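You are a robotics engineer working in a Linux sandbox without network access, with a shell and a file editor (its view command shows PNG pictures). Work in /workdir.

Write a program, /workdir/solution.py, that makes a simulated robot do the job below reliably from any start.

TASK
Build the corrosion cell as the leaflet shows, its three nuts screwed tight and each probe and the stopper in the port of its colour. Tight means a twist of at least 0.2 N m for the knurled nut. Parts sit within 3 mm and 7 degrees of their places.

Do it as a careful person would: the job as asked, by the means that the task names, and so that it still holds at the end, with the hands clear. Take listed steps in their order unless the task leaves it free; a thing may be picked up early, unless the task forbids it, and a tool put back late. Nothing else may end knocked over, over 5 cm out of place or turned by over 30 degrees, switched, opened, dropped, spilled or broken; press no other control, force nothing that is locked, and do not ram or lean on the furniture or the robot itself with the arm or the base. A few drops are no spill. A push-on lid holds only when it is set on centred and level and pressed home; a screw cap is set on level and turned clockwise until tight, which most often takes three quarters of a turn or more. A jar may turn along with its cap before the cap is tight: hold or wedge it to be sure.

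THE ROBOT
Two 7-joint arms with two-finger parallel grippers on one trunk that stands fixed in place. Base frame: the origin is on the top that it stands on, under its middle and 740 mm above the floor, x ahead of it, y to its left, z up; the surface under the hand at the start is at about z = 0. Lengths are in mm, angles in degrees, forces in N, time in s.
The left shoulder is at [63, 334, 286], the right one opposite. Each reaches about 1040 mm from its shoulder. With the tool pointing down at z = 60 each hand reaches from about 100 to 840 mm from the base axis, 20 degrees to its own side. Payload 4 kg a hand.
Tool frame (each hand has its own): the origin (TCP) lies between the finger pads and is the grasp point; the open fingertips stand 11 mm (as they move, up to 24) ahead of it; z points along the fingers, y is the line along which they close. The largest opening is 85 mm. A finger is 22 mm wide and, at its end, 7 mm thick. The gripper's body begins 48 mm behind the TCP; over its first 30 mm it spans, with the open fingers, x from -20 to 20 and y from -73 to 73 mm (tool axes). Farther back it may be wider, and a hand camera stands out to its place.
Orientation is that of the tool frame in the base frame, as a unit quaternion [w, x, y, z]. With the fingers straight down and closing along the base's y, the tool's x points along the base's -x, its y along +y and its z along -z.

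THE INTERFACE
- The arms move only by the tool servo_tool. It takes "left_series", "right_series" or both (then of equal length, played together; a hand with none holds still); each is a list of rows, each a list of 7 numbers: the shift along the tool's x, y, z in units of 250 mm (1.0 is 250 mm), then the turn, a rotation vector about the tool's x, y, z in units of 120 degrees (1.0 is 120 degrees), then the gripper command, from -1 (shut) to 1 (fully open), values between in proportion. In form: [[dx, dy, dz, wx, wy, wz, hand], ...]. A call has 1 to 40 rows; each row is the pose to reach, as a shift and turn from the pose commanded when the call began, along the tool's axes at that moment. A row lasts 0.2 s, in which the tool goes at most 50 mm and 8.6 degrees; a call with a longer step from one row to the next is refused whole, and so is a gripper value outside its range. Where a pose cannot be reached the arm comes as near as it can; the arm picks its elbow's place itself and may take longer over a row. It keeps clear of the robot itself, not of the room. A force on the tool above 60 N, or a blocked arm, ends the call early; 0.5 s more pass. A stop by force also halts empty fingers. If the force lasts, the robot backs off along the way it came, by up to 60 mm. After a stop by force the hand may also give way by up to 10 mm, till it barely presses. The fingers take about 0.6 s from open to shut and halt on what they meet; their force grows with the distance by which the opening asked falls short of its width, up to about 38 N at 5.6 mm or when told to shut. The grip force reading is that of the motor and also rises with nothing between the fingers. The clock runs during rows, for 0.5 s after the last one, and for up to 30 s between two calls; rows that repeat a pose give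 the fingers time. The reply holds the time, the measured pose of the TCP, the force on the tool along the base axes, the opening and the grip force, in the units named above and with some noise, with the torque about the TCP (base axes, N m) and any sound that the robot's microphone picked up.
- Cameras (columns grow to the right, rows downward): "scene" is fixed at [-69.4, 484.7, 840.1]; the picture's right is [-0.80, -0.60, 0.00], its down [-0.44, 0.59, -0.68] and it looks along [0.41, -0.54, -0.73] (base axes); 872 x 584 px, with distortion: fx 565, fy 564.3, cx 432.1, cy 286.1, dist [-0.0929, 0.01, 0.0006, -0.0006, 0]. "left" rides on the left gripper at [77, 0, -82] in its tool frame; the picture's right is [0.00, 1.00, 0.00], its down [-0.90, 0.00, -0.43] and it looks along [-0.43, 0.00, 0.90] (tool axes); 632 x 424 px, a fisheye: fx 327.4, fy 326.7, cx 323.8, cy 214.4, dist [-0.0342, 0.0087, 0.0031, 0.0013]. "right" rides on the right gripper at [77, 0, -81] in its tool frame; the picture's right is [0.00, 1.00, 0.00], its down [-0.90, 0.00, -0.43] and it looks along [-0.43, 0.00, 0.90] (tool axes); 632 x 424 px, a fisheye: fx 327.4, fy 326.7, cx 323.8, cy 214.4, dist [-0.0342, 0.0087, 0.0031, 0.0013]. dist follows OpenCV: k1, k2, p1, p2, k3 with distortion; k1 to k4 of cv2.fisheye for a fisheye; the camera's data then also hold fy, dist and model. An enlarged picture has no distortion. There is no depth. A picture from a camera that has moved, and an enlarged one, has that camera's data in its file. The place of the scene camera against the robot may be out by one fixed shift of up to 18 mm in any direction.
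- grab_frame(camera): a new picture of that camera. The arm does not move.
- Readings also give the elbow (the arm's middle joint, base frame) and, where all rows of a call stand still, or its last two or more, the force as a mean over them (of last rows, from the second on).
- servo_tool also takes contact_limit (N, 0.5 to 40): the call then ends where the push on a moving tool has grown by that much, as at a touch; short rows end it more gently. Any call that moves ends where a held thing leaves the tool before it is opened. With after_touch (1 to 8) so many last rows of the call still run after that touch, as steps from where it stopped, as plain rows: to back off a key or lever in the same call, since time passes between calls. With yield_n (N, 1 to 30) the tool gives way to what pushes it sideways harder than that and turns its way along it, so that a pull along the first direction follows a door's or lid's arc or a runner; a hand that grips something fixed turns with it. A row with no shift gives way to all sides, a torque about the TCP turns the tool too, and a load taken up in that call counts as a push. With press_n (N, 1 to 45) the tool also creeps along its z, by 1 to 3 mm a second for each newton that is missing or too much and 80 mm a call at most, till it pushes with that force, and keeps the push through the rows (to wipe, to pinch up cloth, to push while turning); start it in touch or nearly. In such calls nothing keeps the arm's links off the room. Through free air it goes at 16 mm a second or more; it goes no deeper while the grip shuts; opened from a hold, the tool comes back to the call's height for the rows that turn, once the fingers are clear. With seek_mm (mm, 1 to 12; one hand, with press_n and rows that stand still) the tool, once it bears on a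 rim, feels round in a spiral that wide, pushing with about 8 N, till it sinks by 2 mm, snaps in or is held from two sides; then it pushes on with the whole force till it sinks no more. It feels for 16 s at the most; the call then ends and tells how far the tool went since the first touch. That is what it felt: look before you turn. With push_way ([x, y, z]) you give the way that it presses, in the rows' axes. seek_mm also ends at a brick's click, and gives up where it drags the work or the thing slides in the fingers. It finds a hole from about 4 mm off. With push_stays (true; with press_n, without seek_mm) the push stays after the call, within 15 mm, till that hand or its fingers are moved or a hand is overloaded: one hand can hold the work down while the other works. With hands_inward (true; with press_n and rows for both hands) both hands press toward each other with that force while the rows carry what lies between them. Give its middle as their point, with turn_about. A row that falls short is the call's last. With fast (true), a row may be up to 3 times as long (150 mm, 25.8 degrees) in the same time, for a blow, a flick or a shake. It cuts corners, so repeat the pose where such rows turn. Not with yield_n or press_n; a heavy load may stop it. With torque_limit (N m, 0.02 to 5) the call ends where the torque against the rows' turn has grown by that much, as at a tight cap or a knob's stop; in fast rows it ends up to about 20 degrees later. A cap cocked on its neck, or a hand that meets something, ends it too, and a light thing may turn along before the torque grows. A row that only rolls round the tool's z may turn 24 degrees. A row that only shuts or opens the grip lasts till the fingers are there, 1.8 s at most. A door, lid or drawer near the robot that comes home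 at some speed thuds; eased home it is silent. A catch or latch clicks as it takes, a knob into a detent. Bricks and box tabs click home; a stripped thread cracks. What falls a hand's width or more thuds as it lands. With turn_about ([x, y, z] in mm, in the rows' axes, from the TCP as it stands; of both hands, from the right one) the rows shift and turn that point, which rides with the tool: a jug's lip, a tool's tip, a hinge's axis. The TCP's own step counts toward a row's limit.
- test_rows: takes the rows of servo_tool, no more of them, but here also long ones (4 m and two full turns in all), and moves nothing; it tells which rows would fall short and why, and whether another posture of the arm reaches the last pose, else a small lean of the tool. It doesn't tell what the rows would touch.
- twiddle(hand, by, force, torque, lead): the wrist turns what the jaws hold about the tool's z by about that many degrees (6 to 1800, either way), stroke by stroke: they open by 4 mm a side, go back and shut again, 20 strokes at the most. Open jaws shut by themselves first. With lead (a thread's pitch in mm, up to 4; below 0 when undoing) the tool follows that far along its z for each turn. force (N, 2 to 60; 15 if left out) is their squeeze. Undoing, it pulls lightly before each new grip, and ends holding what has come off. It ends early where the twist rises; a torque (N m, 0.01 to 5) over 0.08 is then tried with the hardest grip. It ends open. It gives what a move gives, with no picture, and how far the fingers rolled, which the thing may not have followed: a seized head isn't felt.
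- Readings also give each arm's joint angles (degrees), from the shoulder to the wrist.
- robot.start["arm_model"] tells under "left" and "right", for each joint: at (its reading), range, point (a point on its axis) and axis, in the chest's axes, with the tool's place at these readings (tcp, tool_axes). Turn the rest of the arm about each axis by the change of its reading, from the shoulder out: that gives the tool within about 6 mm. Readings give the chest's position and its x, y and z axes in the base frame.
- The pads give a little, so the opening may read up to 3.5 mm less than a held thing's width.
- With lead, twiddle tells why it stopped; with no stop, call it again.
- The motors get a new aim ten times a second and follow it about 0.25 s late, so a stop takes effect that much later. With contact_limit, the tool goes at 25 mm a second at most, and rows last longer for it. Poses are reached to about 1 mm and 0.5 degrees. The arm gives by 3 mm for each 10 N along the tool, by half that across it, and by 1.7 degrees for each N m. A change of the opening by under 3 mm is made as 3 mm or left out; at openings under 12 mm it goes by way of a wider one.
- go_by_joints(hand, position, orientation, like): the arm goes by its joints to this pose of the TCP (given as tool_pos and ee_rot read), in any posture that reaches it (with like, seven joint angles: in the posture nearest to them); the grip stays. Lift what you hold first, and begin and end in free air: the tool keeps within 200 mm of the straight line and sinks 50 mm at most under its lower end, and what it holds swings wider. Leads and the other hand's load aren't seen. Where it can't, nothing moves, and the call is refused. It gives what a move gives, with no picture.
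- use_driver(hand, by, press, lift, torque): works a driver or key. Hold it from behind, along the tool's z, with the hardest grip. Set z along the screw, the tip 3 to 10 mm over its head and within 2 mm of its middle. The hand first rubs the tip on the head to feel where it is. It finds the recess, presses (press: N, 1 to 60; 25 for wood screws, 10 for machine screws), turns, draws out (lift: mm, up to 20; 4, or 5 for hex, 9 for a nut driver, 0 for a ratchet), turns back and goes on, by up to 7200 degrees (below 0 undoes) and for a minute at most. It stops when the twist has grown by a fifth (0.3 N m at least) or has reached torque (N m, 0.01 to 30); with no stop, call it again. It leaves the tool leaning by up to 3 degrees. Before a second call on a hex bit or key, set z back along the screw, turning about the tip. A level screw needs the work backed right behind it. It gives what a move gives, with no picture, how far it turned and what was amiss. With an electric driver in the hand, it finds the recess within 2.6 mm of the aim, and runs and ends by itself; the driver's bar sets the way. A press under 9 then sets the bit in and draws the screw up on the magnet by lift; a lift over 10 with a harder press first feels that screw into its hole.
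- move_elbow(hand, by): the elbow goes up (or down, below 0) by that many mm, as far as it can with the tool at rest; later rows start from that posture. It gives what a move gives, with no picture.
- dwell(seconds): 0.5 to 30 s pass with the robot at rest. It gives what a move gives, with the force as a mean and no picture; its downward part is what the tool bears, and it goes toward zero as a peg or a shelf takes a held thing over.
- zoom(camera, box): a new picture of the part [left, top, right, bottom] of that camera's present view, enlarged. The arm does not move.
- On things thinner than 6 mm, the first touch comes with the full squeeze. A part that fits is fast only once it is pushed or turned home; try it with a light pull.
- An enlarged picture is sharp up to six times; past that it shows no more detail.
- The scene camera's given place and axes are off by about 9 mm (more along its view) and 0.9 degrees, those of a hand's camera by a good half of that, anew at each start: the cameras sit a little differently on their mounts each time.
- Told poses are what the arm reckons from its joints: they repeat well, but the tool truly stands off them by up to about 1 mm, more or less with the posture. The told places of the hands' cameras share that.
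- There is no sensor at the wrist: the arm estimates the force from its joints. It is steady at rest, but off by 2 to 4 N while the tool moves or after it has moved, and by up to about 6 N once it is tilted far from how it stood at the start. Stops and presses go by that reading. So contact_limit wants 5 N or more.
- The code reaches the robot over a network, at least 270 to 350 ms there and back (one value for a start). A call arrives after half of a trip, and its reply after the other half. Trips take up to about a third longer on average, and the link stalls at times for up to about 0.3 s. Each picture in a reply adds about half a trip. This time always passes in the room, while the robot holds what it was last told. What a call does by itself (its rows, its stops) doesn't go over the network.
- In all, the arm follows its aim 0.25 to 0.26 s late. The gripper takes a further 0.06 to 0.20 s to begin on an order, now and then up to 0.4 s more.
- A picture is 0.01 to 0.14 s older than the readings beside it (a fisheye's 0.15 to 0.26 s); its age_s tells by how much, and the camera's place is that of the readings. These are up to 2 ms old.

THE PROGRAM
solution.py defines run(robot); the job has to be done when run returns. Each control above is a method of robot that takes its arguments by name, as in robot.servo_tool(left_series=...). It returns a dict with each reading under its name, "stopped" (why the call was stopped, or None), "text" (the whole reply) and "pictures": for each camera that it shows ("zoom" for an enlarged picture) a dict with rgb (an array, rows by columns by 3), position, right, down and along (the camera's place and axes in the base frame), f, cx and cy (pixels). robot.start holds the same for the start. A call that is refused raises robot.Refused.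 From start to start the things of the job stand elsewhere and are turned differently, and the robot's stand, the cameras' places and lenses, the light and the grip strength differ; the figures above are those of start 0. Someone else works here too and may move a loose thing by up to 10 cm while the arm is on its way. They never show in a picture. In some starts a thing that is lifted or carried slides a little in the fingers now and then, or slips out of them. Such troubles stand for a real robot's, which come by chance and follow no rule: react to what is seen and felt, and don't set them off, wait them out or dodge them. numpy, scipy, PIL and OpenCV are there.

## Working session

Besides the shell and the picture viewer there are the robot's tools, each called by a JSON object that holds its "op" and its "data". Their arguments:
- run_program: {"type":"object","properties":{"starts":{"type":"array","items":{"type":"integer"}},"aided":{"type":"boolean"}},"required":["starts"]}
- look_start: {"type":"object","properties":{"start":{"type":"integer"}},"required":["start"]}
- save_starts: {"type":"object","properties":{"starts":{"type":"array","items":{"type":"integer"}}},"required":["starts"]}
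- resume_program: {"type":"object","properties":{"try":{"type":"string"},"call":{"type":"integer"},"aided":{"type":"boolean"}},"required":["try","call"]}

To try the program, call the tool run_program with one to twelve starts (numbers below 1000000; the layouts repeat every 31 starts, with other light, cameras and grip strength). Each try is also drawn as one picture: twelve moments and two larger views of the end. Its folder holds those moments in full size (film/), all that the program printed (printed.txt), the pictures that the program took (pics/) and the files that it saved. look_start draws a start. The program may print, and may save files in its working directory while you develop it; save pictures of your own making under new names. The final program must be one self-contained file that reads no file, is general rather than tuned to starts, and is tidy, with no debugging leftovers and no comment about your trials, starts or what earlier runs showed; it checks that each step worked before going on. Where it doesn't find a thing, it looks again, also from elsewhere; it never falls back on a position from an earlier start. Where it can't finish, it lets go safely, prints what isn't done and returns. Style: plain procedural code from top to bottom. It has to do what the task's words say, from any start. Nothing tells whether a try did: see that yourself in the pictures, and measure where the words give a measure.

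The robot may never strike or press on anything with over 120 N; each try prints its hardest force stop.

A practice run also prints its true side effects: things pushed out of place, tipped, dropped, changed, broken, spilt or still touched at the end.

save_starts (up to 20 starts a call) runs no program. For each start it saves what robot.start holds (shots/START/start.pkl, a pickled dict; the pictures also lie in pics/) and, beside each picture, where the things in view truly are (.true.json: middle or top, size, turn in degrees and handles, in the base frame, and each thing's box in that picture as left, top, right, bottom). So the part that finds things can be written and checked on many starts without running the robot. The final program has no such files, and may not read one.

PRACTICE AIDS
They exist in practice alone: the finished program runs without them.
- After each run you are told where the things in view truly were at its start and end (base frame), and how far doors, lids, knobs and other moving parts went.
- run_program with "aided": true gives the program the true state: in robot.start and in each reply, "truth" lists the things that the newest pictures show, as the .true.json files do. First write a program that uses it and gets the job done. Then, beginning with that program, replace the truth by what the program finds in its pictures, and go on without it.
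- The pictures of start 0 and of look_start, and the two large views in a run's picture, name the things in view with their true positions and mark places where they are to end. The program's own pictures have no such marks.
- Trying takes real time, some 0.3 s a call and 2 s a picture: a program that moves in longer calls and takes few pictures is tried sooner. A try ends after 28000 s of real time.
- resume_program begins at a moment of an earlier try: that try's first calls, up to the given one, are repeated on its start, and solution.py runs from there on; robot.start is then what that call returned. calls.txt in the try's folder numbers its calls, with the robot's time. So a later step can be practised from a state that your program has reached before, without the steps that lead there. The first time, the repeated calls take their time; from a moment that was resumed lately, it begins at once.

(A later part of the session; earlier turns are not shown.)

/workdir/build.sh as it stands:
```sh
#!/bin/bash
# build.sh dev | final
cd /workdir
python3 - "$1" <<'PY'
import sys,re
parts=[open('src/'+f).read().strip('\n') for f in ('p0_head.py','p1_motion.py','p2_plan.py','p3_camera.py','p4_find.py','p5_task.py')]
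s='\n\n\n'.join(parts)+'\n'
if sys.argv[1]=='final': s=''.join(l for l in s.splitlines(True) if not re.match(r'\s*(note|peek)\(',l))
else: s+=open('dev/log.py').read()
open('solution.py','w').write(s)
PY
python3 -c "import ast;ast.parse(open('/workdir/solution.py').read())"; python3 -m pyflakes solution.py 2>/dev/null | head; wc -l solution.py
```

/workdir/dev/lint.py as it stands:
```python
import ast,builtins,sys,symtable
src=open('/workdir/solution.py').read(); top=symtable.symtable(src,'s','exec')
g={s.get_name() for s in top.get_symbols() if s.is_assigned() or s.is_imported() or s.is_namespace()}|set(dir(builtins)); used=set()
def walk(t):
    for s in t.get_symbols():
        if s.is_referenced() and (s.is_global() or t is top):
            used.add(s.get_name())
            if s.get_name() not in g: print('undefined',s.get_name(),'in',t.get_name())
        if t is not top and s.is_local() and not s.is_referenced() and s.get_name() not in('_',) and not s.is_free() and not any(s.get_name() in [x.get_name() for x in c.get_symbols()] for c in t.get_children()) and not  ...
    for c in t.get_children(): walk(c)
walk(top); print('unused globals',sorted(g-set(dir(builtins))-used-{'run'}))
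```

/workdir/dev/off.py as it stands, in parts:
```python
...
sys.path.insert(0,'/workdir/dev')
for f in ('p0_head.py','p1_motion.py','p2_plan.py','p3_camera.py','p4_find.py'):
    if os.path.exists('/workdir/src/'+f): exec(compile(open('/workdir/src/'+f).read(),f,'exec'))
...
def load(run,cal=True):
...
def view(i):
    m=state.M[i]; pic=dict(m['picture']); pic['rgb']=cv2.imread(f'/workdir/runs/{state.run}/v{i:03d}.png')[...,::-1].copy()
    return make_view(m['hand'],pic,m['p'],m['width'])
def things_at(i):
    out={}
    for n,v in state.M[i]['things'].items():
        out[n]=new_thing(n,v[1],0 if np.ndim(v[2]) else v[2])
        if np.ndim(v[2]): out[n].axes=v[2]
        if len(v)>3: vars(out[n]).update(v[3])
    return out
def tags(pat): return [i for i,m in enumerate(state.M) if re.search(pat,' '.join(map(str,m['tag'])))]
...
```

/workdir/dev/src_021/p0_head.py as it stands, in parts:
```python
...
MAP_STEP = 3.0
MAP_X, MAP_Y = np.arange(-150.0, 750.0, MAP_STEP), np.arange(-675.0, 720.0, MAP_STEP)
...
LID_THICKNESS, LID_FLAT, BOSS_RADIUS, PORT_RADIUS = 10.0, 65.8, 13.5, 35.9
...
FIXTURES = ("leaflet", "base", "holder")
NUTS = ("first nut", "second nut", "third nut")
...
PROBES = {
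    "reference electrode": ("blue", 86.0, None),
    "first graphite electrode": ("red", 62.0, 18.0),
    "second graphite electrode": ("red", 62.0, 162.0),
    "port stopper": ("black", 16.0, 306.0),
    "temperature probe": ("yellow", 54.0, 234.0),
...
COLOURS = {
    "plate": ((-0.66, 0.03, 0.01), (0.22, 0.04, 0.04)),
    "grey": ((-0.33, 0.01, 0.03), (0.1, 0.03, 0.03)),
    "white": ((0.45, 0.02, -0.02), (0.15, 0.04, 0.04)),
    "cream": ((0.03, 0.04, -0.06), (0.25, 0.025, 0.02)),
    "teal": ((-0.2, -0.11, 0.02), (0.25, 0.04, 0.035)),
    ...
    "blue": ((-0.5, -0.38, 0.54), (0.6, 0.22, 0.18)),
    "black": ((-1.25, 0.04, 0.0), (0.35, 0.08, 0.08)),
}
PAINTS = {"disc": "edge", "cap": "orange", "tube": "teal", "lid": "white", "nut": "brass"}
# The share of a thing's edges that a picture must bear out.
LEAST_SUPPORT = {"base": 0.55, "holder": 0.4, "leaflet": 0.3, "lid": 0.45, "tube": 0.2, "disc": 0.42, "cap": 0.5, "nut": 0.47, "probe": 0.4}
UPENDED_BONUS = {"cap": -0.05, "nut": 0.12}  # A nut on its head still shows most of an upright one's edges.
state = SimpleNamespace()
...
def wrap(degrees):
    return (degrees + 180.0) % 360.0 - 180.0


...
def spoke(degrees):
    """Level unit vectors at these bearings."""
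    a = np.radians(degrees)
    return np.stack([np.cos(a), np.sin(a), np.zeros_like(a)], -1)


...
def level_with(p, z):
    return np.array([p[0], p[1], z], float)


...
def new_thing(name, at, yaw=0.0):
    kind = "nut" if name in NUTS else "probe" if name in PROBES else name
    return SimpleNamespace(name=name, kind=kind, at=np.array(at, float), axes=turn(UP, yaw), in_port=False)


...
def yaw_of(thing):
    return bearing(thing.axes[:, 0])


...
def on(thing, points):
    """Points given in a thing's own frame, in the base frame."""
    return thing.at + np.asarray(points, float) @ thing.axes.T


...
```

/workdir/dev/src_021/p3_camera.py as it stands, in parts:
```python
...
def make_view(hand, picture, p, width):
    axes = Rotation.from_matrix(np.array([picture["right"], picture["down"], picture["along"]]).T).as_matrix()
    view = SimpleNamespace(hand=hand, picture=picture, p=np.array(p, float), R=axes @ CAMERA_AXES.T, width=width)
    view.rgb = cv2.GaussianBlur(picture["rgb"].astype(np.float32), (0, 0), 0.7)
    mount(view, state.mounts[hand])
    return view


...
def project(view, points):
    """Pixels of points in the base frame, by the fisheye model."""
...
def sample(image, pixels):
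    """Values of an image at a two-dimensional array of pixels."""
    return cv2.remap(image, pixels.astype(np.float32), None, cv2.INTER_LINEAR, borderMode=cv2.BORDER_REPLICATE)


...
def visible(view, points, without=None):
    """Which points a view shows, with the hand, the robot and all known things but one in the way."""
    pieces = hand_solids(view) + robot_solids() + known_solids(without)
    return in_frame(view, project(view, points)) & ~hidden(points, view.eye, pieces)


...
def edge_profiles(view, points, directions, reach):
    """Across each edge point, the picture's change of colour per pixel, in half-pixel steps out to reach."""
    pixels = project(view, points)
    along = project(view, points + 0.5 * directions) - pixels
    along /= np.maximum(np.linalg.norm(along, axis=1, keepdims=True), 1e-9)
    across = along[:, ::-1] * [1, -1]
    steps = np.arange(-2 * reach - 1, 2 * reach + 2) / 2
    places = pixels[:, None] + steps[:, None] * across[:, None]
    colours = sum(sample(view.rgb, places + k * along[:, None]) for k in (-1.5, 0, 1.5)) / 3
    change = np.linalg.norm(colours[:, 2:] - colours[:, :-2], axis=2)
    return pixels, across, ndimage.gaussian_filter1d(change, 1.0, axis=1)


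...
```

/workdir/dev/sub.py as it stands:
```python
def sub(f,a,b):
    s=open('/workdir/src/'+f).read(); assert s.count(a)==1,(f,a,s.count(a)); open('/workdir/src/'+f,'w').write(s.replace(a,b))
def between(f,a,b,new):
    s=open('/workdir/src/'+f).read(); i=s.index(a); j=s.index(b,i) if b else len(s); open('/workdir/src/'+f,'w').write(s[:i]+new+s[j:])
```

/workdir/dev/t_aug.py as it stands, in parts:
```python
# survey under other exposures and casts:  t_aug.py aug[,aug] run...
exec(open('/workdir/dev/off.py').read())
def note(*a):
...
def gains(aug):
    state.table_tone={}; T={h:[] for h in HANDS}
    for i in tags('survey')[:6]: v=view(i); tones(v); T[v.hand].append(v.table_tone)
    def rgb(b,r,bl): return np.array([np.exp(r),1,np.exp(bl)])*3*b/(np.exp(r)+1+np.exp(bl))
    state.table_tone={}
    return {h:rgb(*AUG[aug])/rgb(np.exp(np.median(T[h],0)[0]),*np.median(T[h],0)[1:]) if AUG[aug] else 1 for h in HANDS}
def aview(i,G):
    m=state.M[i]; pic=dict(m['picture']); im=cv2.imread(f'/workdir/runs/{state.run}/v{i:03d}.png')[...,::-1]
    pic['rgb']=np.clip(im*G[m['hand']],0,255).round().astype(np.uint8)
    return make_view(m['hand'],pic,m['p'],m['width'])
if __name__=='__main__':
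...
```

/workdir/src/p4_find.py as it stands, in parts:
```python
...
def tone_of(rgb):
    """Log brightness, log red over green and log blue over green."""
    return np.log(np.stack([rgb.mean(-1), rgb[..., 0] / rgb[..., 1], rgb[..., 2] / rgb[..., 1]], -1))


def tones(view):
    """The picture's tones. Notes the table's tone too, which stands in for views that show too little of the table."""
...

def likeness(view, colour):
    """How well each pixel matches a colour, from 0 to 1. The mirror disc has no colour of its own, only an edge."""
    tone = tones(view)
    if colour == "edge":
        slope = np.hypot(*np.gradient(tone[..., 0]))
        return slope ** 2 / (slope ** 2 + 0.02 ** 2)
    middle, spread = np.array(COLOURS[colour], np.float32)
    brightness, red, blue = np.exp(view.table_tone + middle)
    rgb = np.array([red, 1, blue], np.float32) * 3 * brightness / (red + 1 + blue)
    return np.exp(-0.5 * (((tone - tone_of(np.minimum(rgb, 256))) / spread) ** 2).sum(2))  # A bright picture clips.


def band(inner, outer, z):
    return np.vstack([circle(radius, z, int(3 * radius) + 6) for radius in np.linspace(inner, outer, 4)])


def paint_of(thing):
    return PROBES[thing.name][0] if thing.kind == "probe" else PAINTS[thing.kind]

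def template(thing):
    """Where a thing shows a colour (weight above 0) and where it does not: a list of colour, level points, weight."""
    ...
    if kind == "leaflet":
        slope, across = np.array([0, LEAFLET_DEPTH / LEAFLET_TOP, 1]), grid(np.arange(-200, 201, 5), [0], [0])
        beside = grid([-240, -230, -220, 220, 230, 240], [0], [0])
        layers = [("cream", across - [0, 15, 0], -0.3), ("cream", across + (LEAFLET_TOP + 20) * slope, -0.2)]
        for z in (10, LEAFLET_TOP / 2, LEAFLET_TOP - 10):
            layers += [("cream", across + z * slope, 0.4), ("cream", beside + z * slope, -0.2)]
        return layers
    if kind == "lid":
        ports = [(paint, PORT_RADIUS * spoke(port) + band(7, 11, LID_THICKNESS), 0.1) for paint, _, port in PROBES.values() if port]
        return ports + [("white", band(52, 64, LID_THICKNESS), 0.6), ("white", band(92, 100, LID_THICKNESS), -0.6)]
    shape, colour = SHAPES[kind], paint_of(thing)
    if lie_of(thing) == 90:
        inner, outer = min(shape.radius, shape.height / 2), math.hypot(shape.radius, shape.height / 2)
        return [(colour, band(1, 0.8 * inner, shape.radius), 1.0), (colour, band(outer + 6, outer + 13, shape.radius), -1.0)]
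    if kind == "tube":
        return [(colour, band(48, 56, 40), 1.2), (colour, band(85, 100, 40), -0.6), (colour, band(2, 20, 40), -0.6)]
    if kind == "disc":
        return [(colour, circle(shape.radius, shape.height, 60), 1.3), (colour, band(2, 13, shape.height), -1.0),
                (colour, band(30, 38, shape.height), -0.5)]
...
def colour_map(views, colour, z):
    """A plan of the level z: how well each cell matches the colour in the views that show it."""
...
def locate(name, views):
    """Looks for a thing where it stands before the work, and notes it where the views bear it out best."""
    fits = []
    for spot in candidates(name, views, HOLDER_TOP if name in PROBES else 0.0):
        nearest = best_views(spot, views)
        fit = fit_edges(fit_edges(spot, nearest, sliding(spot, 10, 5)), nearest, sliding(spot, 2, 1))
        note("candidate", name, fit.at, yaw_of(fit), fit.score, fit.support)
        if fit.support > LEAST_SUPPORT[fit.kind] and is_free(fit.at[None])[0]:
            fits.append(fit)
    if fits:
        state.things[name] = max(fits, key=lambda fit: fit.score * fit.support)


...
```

```bash
cd /workdir/dev && export OMP_NUM_THREADS=1 && cat > t_lay.py <<'EOF'
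from t_aug import *
import t_aug
name=sys.argv[1]
for run in sys.argv[3:]:
    for aug in sys.argv[2].split(','):
        M=load(run); tk=(tags('^take') or [len(M)-1])[0]; T=things_at(tk)
        if 'lid' not in T: T['lid']=new_thing('lid',[437,96.5,0],-3)
        G=gains(aug); vs=[aview(i,G) for i in tags('start|survey|cal') if i<min(tk,24)]; t=T[name]; out=[]
        for n in FIXTURES:
            if n==name: break
            state.things[n]=T[n]
        for col,pts,w in template(t):
            m=colour_map(vs,col,pts[0,2]); q=on(t,pts); ij=np.rint((q[:,:2]-[MAP_X[0],MAP_Y[0]])/MAP_STEP).astype(int)
            ij=ij[(ij>=0).all(1)&(ij<m.shape).all(1)]
            tn=np.vstack([sample(tones(v)-v.table_tone,project(v,q[visible(v,q)])[None])[0] for v in vs if visible(v,q).sum()>3] or [np.zeros((1,3))])
            out.append('%s %.2f %s'%(col[:3],m[tuple(ij.T)].mean(),np.median(tn,0).round(2) if w>0 else ''))
        print(run[-3:],aug,' | '.join(out),flush=True)
EOF
(timeout 570 python3 t_lay.py lid none,bright,burnt,orange 021_start163 021_start164 018_start81 > /tmp/a1.txt 2>&1 & timeout 570 python3 t_lay.py leaflet none,bright,orange,borange 021_start163 021_start164 021_start171 018_start81 > /tmp/a2.txt 2>&1; wait); cat /tmp/a1.txt /tmp/a2.txt
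```

```text
163 none red 0.20 [-0.1   0.52 -0.04] | red 0.23 [-0.07  0.53 -0.04] | bla 0.04 [-0.14  0.03 -0.  ] | yel 0.09 [ 0.17  0.16 -0.49] | gre 0.09 [-0.12 -0.3  -0.29] | whi 0.82 [ 0.5   0.03 -0.01] | whi 0.01 
163 bright red 0.14 [-0.18  0.4  -0.03] | red 0.15 [-0.17  0.4  -0.03] | bla 0.05 [-0.21  0.01  0.02] | yel 0.03 [-0.01 -0.01 -0.37] | gre 0.08 [-0.17 -0.29 -0.26] | whi 0.96 [ 0.11 -0.03  0.07] | whi 0.20 
163 burnt red 0.13 [-0.21  0.37 -0.04] | red 0.13 [-0.2   0.36 -0.04] | bla 0.05 [-0.22  0.01 -0.  ] | yel 0.03 [-0.06  0.   -0.31] | gre 0.07 [-0.18 -0.27 -0.25] | whi 0.98 [0.01 0.   0.  ] | whi 0.79 
163 orange red 0.14 [-0.08  0.42 -0.04] | red 0.15 [-0.07  0.42 -0.04] | bla 0.04 [-0.19 -0.06 -0.  ] | yel 0.02 [ 0.11 -0.08 -0.49] | gre 0.10 [-0.15 -0.35 -0.29] | whi 0.44 [ 0.35 -0.31 -0.01] | whi 0.00 
164 none red 0.14 [-0.03  0.44 -0.04] | red 0.15 [-0.03  0.45 -0.04] | bla 0.02 [-0.12  0.03 -0.01] | yel 0.06 [ 0.16  0.15 -0.46] | gre 0.05 [-0.09 -0.26 -0.26] | whi 0.82 [ 0.45  0.02 -0.01] | whi 0.01 
164 bright red 0.09 [-0.11  0.31 -0.03] | red 0.09 [-0.11  0.32 -0.03] | bla 0.02 [-0.16  0.01  0.01] | yel 0.02 [ 0.02 -0.02 -0.36] | gre 0.05 [-0.11 -0.24 -0.24] | whi 0.97 [ 0.16 -0.03  0.07] | whi 0.10 
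164 burnt red 0.08 [-0.15  0.28 -0.03] | red 0.07 [-0.15  0.28 -0.04] | bla 0.02 [-0.18  0.02 -0.01] | yel 0.02 [-0.04  0.   -0.3 ] | gre 0.04 [-0.13 -0.22 -0.22] | whi 0.98 [0.06 0.   0.  ] | whi 0.81 
164 orange red 0.11 [-0.02  0.36 -0.04] | red 0.11 [-0.02  0.37 -0.04] | bla 0.02 [-0.15 -0.01 -0.01] | yel 0.01 [ 0.12 -0.03 -0.46] | gre 0.06 [-0.1  -0.28 -0.26] | whi 0.57 [ 0.34 -0.25 -0.01] | whi 0.00 
t81 none red 0.11 [-0.1   0.38 -0.03] | red 0.14 [-0.12  0.41 -0.04] | bla 0.02 [-0.15  0.02  0.  ] | yel 0.02 [ 0.07  0.06 -0.38] | gre 0.03 [-0.1  -0.23 -0.23] | whi 0.91 [0.26 0.01 0.02] | whi 0.21 
t81 bright red 0.10 [-0.11  0.34 -0.03] | red 0.13 [-0.14  0.38 -0.03] | bla 0.02 [-0.16  0.    0.03] | yel 0.01 [ 0.04 -0.01 -0.37] | gre 0.03 [-0.11 -0.23 -0.23] | whi 0.55 [ 0.18 -0.03  0.02] | whi 0.06 
t81 burnt red 0.09 [-0.14  0.32 -0.03] | red 0.12 [-0.17  0.36 -0.04] | bla 0.02 [-0.18  0.01 -0.  ] | yel 0.02 [-0.01  0.   -0.32] | gre 0.03 [-0.13 -0.22 -0.22] | whi 0.97 [0.09 0.   0.  ] | whi 0.63 
t81 orange red 0.10 [-0.06  0.36 -0.03] | red 0.12 [-0.08  0.4  -0.04] | bla 0.02 [-0.17 -0.01  0.01] | yel 0.01 [ 0.1   0.02 -0.38] | gre 0.03 [-0.11 -0.24 -0.23] | whi 0.15 [0.26 0.01 0.02] | whi 0.00 
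163 none cre 0.00  | cre 0.08  | cre 0.46 [ 0.11  0.05 -0.07] | cre 0.03  | cre 0.33 [ 0.24  0.05 -0.07] | cre 0.07  | cre 0.37 [ 0.24  0.05 -0.07] | cre 0.03 
163 bright cre 0.03  | cre 0.09  | cre 0.19 [ 0.07  0.   -0.06] | cre 0.03  | cre 0.09 [ 0.12 -0.01  0.01] | cre 0.06  | cre 0.07 [ 0.17 -0.03  0.03] | cre 0.03 
163 orange cre 0.00  | cre 0.08  | cre 0.32 [ 0.11  0.04 -0.07] | cre 0.02  | cre 0.13 [ 0.21 -0.03 -0.07] | cre 0.06  | cre 0.14 [ 0.22 -0.04 -0.07] | cre 0.03 
163 borange cre 0.00  | cre 0.09  | cre 0.10 [ 0.06 -0.08 -0.07] | cre 0.01  | cre 0.05 [ 0.14 -0.2  -0.07] | cre 0.02  | cre 0.04 [ 0.14 -0.21 -0.07] | cre 0.02 
164 none cre 0.01  | cre 0.03  | cre 0.71 [ 0.1   0.05 -0.06] | cre 0.01  | cre 0.38 [ 0.21  0.05 -0.07] | cre 0.07  | cre 0.46 [ 0.15  0.05 -0.06] | cre 0.02 
164 bright cre 0.01  | cre 0.03  | cre 0.42 [ 0.07  0.01 -0.06] | cre 0.01  | cre 0.10 [ 0.13 -0.03 -0.02] | cre 0.06  | cre 0.09 [ 0.07 -0.01 -0.01] | cre 0.03 
164 orange cre 0.01  | cre 0.03  | cre 0.62 [ 0.11  0.04 -0.06] | cre 0.01  | cre 0.18 [ 0.19  0.01 -0.07] | cre 0.07  | cre 0.18 [ 0.12  0.01 -0.06] | cre 0.02 
164 borange cre 0.01  | cre 0.02  | cre 0.18 [ 0.06 -0.07 -0.06] | cre 0.01  | cre 0.03 [ 0.12 -0.16 -0.07] | cre 0.05  | cre 0.05 [ 0.07 -0.13 -0.06] | cre 0.02 
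171 none cre 0.00  | cre 0.05  | cre 0.54 [ 0.11  0.05 -0.07] | cre 0.01  | cre 0.22 [ 0.18  0.06 -0.08] | cre 0.08  | cre 0.15 [ 0.1   0.05 -0.08] | cre 0.00 
171 bright cre 0.01  | cre 0.05  | cre 0.40 [ 0.1   0.04 -0.07] | cre 0.01  | cre 0.10 [ 0.12 -0.01 -0.06] | cre 0.06  | cre 0.12 [ 0.11  0.05 -0.07] | cre 0.00 
171 orange cre 0.00  | cre 0.05  | cre 0.50 [ 0.13  0.05 -0.07] | cre 0.01  | cre 0.16 [ 0.17  0.04 -0.08] | cre 0.07  | cre 0.13 [ 0.12  0.05 -0.07] | cre 0.00 
171 borange cre 0.01  | cre 0.06  | cre 0.24 [ 0.08 -0.03 -0.07] | cre 0.01  | cre 0.05 [ 0.11 -0.11 -0.08] | cre 0.05  | cre 0.09 [ 0.12  0.03 -0.08] | cre 0.00 
t81 none cre 0.00  | cre 0.00  | cre 0.40 [-0.21  0.04 -0.05] | cre 0.02  | cre 0.52 [ 0.09  0.05 -0.06] | cre 0.19  | cre 0.45 [ 0.11  0.05 -0.06] | cre 0.04 
t81 bright cre 0.00  | cre 0.00  | cre 0.39 [-0.2   0.04 -0.05] | cre 0.02  | cre 0.37 [ 0.09  0.04 -0.06] | cre 0.14  | cre 0.33 [ 0.11  0.04 -0.06] | cre 0.04 
t81 orange cre 0.00  | cre 0.00  | cre 0.40 [-0.2   0.04 -0.05] | cre 0.02  | cre 0.51 [ 0.1   0.05 -0.06] | cre 0.17  | cre 0.43 [ 0.12  0.04 -0.06] | cre 0.04 
t81 borange cre 0.01  | cre 0.00  | cre 0.26 [-0.2   0.04 -0.05] | cre 0.02  | cre 0.16 [ 0.06 -0.03 -0.06] | cre 0.05  | cre 0.17 [ 0.11 -0.02 -0.06] | cre 0.04 
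```

```bash
cd /workdir && python3 - <<'EOF'
import sys; sys.path.insert(0,'dev')
from sub import sub,between
between('p4_find.py','def likeness(view, colour):','def band(inner, outer, z):','''def likeness(view, colour):
    """How well each pixel matches a colour, from 0 to 1. The mirror disc has no colour of its own, only an edge.

    A colour is reckoned in several shades, since it fades where a bright picture clips.
    """
    tone = tones(view)
    if colour == "edge":
        slope = np.hypot(*np.gradient(tone[..., 0]))
        return slope ** 2 / (slope ** 2 + 0.02 ** 2)
    middle, spread = np.array(COLOURS[colour])
    brightness, red, blue = np.exp(view.table_tone + middle)
    rgb = np.array([red, 1, blue]) * 3 * brightness / (red + 1 + blue)
    shades = tone_of(np.minimum(np.outer(np.exp(np.linspace(-0.3, 0.3, 13)), rgb), 256))
    misses = [tone[..., 0] - shades[6, 0]] + [tone[..., k] - np.interp(tone[..., 0], shades[:, 0], shades[:, k]) for k in (1, 2)]
    return np.exp(-0.5 * sum((miss / s) ** 2 for miss, s in zip(misses, spread))).astype(np.float32)


''')
sub('p0_head.py','''    "white": ((0.45, 0.02, -0.02), (0.15, 0.04, 0.04)),''','''    "white": ((0.45, 0.02, -0.02), (0.15, 0.06, 0.06)),''')
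sub('p0_head.py','''    "black": ((-1.25, 0.04, 0.0), (0.35, 0.08, 0.08)),
''','''    "black": ((-1.25, 0.04, 0.0), (0.35, 0.08, 0.08)),
    "red ring": ((-0.15, 0.55, -0.04), (0.35, 0.2, 0.1)),
    "green ring": ((-0.15, -0.33, -0.3), (0.35, 0.13, 0.13)),
    "yellow ring": ((0.15, 0.17, -0.55), (0.3, 0.12, 0.2)),
''')
sub('p4_find.py','''        ports = [(paint, PORT_RADIUS * spoke(port) + band(7, 11, LID_THICKNESS), 0.1) for paint, _, port in PROBES.values() if port]
        return ports + [("white", band(52, 64, LID_THICKNESS), 0.6), ("white", band(92, 100, LID_THICKNESS), -0.6)]
''','''        rings = [(f"{paint} ring", PORT_RADIUS * spoke(port) + band(7, 11, LID_THICKNESS), 0.25)
                 for paint, _, port in PROBES.values() if f"{paint} ring" in COLOURS]
        return rings + [("white", band(52, 64, LID_THICKNESS), 0.5), ("white", band(92, 100, LID_THICKNESS), -0.5)]
''')
sub('p3_camera.py','''    change = np.linalg.norm(colours[:, 2:] - colours[:, :-2], axis=2)
''','''    gain = max(1.0, 135 / math.exp(state.table_tone[view.hand][0]))  # For a dark picture.
    change = gain * np.linalg.norm(colours[:, 2:] - colours[:, :-2], axis=2)
''')
s=open('dev/off.py').read()
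s=s.replace("    return make_view(m['hand'],pic,m['p'],m['width'])","    v=make_view(m['hand'],pic,m['p'],m['width'])\n    if v.hand not in state.table_tone: tones(v)\n    return v")
open('dev/off.py','w').write(s)
EOF
cd dev; export OMP_NUM_THREADS=1; (timeout 570 python3 t_aug.py none,bright,burnt,dark,orange,borange,blue 021_start163 018_start81 > /tmp/a1.txt 2>&1 & timeout 570 python3 t_aug.py none,bright,burnt,dark,orange,borange,blue 021_start171 021_start164 > /tmp/a2.txt 2>&1; wait); cat /tmp/a1.txt /tmp/a2.txt
```

```text
163 none B[2]72 39s
163 bright B[2]73|!!nut 277/0 27,55 40s
163 burnt B[2]73|lid 95,55|nut 22,82 39s
163 dark B[2]72 38s
163 orange B[2]72|nut 28,83 39s
163 borange B[2]64|nut 29,85 38s
163 blue B[2]71 36s
t81 none B[1]64 36s
t81 bright B[1]63 40s
t81 burnt B[1]63 40s
t81 dark B[1]63 38s
t81 orange B[1]63 39s
t81 borange B[1]61|cap 71,59 41s
t81 blue B[1]63 36s
171 none B[1]51 39s
171 bright B[1]51 38s
171 burnt B[1]51 40s
171 dark B[1]51 38s
171 orange B[1]51 38s
171 borange B[1]51 38s
171 blue B[1]51 35s
164 none B[1]70 36s
164 bright B[1]71 40s
164 burnt B[1]70|lid 96,49 40s
164 dark B[1]70 37s
164 orange B[1]70 39s
164 borange B[1]60 40s
164 blue B[1]69 37s
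```

```bash
cd /workdir/dev; export OMP_NUM_THREADS=1; cat > t_nutc.py <<'EOF'
import t_aug
from t_aug import *
M=load('021_start163'); tk=tags('^take')[0]; T=things_at(tk); G=gains('bright'); vs=[aview(i,G) for i in tags('start|survey|cal') if i<min(tk,24)]
for n in [*FIXTURES,'lid','cap','tube']: state.things[n]=T[n]
print([T[n].at.round() for n in NUTS], T['disc'].at.round())
for n in NUTS:
    t_aug.C=C=[]; locate(n,vs); print([(c[2].round().tolist(),round(c[4],2),round(c[5],2)) for c in C])
EOF
python3 t_nutc.py; R=$(ls ../runs | grep -E '^(018|019|021)_' ); A=$(echo "$R" | awk 'NR%2' | head -12); B=$(echo "$R" | awk 'NR%2==0' | tail -12); (timeout 520 python3 t_aug.py none $A > /tmp/a1.txt 2>&1 & timeout 520 python3 t_aug.py none $B > /tmp/a2.txt 2>&1; wait); cat /tmp/a1.txt /tmp/a2.txt
```

```text
[array([426., -79.,   0.]), array([ 314., -374.,    0.]), array([154., -19.,   0.])] [200. 342.   0.]
[([426.0, -79.0, 0.0], 0.64, 0.79), ([314.0, -374.0, 0.0], 0.6, 0.74)]
[([314.0, -374.0, 0.0], 0.6, 0.74)]
[([-123.0, -20.0, 0.0], 0.3, 0.55), ([154.0, -19.0, 0.0], 0.23, 0.85), ([325.0, -379.0, 0.0], 0.22, 0.37), ([426.0, -79.0, 0.0], 0.22, 0.8)]
t67 none B[0]65 38s
t71 none B[2]64 39s
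t73 none B[2]51 36s
t78 none B[2]63 38s
t80 none B[1]69 39s
100 none B[2]67 38s
107 none B[1]62 39s
t93 none B[1]66 37s
t95 none B[1]63 37s
t97 none B[1]64 34s
159 none B[2]58 38s
161 none B[1]61 38s
t81 none B[1]64 40s
105 none B[2]68 39s
108 none B[1]67 39s
t94 none B[1]72 37s
t96 none B[1]47|cap 76,62 38s
t99 none B[2]58|nut 73,58 38s
160 none B[1]59|cap 69,54|dis 64,48 38s
163 none B[2]72 38s
165 none B[2]67|nut 23,86 37s
168 none B[1]65 34s
172 none B[1]67 38s
174 none B[1]67|!!lea 13/2 40,64 38s
```

```bash
cd /workdir/dev; export OMP_NUM_THREADS=1; python3 - <<'EOF'
from sub import sub
sub('p4_find.py','max(fits, key=lambda fit: fit.score * fit.support)','max(fits, key=lambda fit: fit.score * fit.support ** 2)')
EOF
cat > t_leaf.py <<'EOF'
import t_aug
from t_aug import *
for run in sys.argv[1:]:
    M=load(run); tk=(tags('^take') or [len(M)-1])[0]; T=things_at(tk); vs=[view(i) for i in tags('start|survey|cal') if i<min(tk,24)]
    t=[t for m in M[:tk] for t in m['truth'] or [] if t['name']=='leaflet'][0]; L=new_thing('leaflet',level_with(t['centre'],0)-96.5*spoke(t['yaw']+90.),t['yaw'])
    t_aug.C=[]; locate('leaflet',vs); f=state.things['leaflet']
    e=lambda f:'%s %.1f'%(((f.at-L.at)@L.axes)[:2].round(),wrap(yaw_of(f)-yaw_of(L)))
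    print(run[-3:],'old',e(T['leaflet']),'new',e(f),'%.2f'%f.support,flush=True)
EOF
R=$(ls ../runs | grep -E '^(018|019|021)_' ); A=$(echo "$R" | awk 'NR%2'); B=$(echo "$R" | awk 'NR%2==0'); (timeout 520 python3 t_leaf.py $A > /tmp/a1.txt 2>&1 & timeout 520 python3 t_leaf.py $B > /tmp/a2.txt 2>&1; wait); paste /tmp/a1.txt /tmp/a2.txt
```

```text
t67 old [1. 2.] -0.2 new [1. 2.] -0.2 0.67	t70 old [-1.  1.] -0.3 new [-1.  1.] -0.3 0.72
t71 old [-0.  1.] 0.2 new [-0.  1.] 0.2 0.64	t72 old [0. 0.] 0.0 new [1. 0.] 0.1 0.73
t73 old [-1.  2.] -0.3 new [-1.  2.] -0.3 0.68	t75 old [1. 1.] 0.3 new [1. 1.] 0.3 0.68
t78 old [ 1. -1.] -0.1 new [ 1. -1.] -0.1 0.61	t79 old [-1.  1.] -0.1 new [-1.  1.] -0.1 0.73
t80 old [-1.  2.] -0.2 new [-1.  2.] -0.2 0.59	t81 old [ 0. -1.] 1.1 new [ 0. -1.] 1.1 0.51
100 old [0. 1.] -0.1 new [0. 1.] -0.1 0.54	105 old [-1.  3.] -0.4 new [-1.  3.] -0.4 0.47
107 old [ 2. -0.] 0.4 new [ 2. -0.] 0.4 0.70	108 old [0. 2.] -0.0 new [0. 2.] -0.0 0.63
t93 old [-0.  2.] -0.1 new [-0.  2.] -0.1 0.55	t94 old [0. 2.] 0.1 new [0. 2.] 0.1 0.71
t95 old [2. 3.] 0.1 new [2. 3.] 0.1 0.56	t96 old [0. 0.] 0.9 new [0. 0.] 0.9 0.64
t97 old [1. 3.] 0.4 new [1. 3.] 0.4 0.47	t99 old [1. 5.] 0.0 new [1. 5.] 0.0 0.54
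159 old [ 1. -1.] 0.4 new [ 1. -1.] 0.4 0.55	160 old [2. 2.] 0.6 new [2. 2.] 0.6 0.43
161 old [-0.  2.] 0.1 new [-0.  2.] 0.1 0.55	163 old [0. 2.] -0.6 new [0. 2.] -0.6 0.57
164 old [-1.  1.] -0.1 new [-1.  1.] -0.1 0.69	165 old [-0.  0.] -0.0 new [-0.  0.] -0.0 0.56
166 old [-2.  1.] -0.5 new [-2.  1.] -0.5 0.61	168 old [1. 1.] -0.0 new [1. 1.] -0.0 0.51
171 old [-0. -1.] -0.4 new [-0. -1.] -0.4 0.54	172 old [0. 4.] -0.2 new [0. 4.] -0.2 0.51
173 old [1. 0.] -0.2 new [1. 0.] -0.2 0.57	174 old [-12.   0.] -2.3 new [1. 0.] 0.1 0.64
```

```bash
cd /workdir && ./build.sh dev && python3 dev/lint.py | grep -v "unused local"; cp -r src dev/src_022
```

```text
1886 solution.py
unused globals []
```

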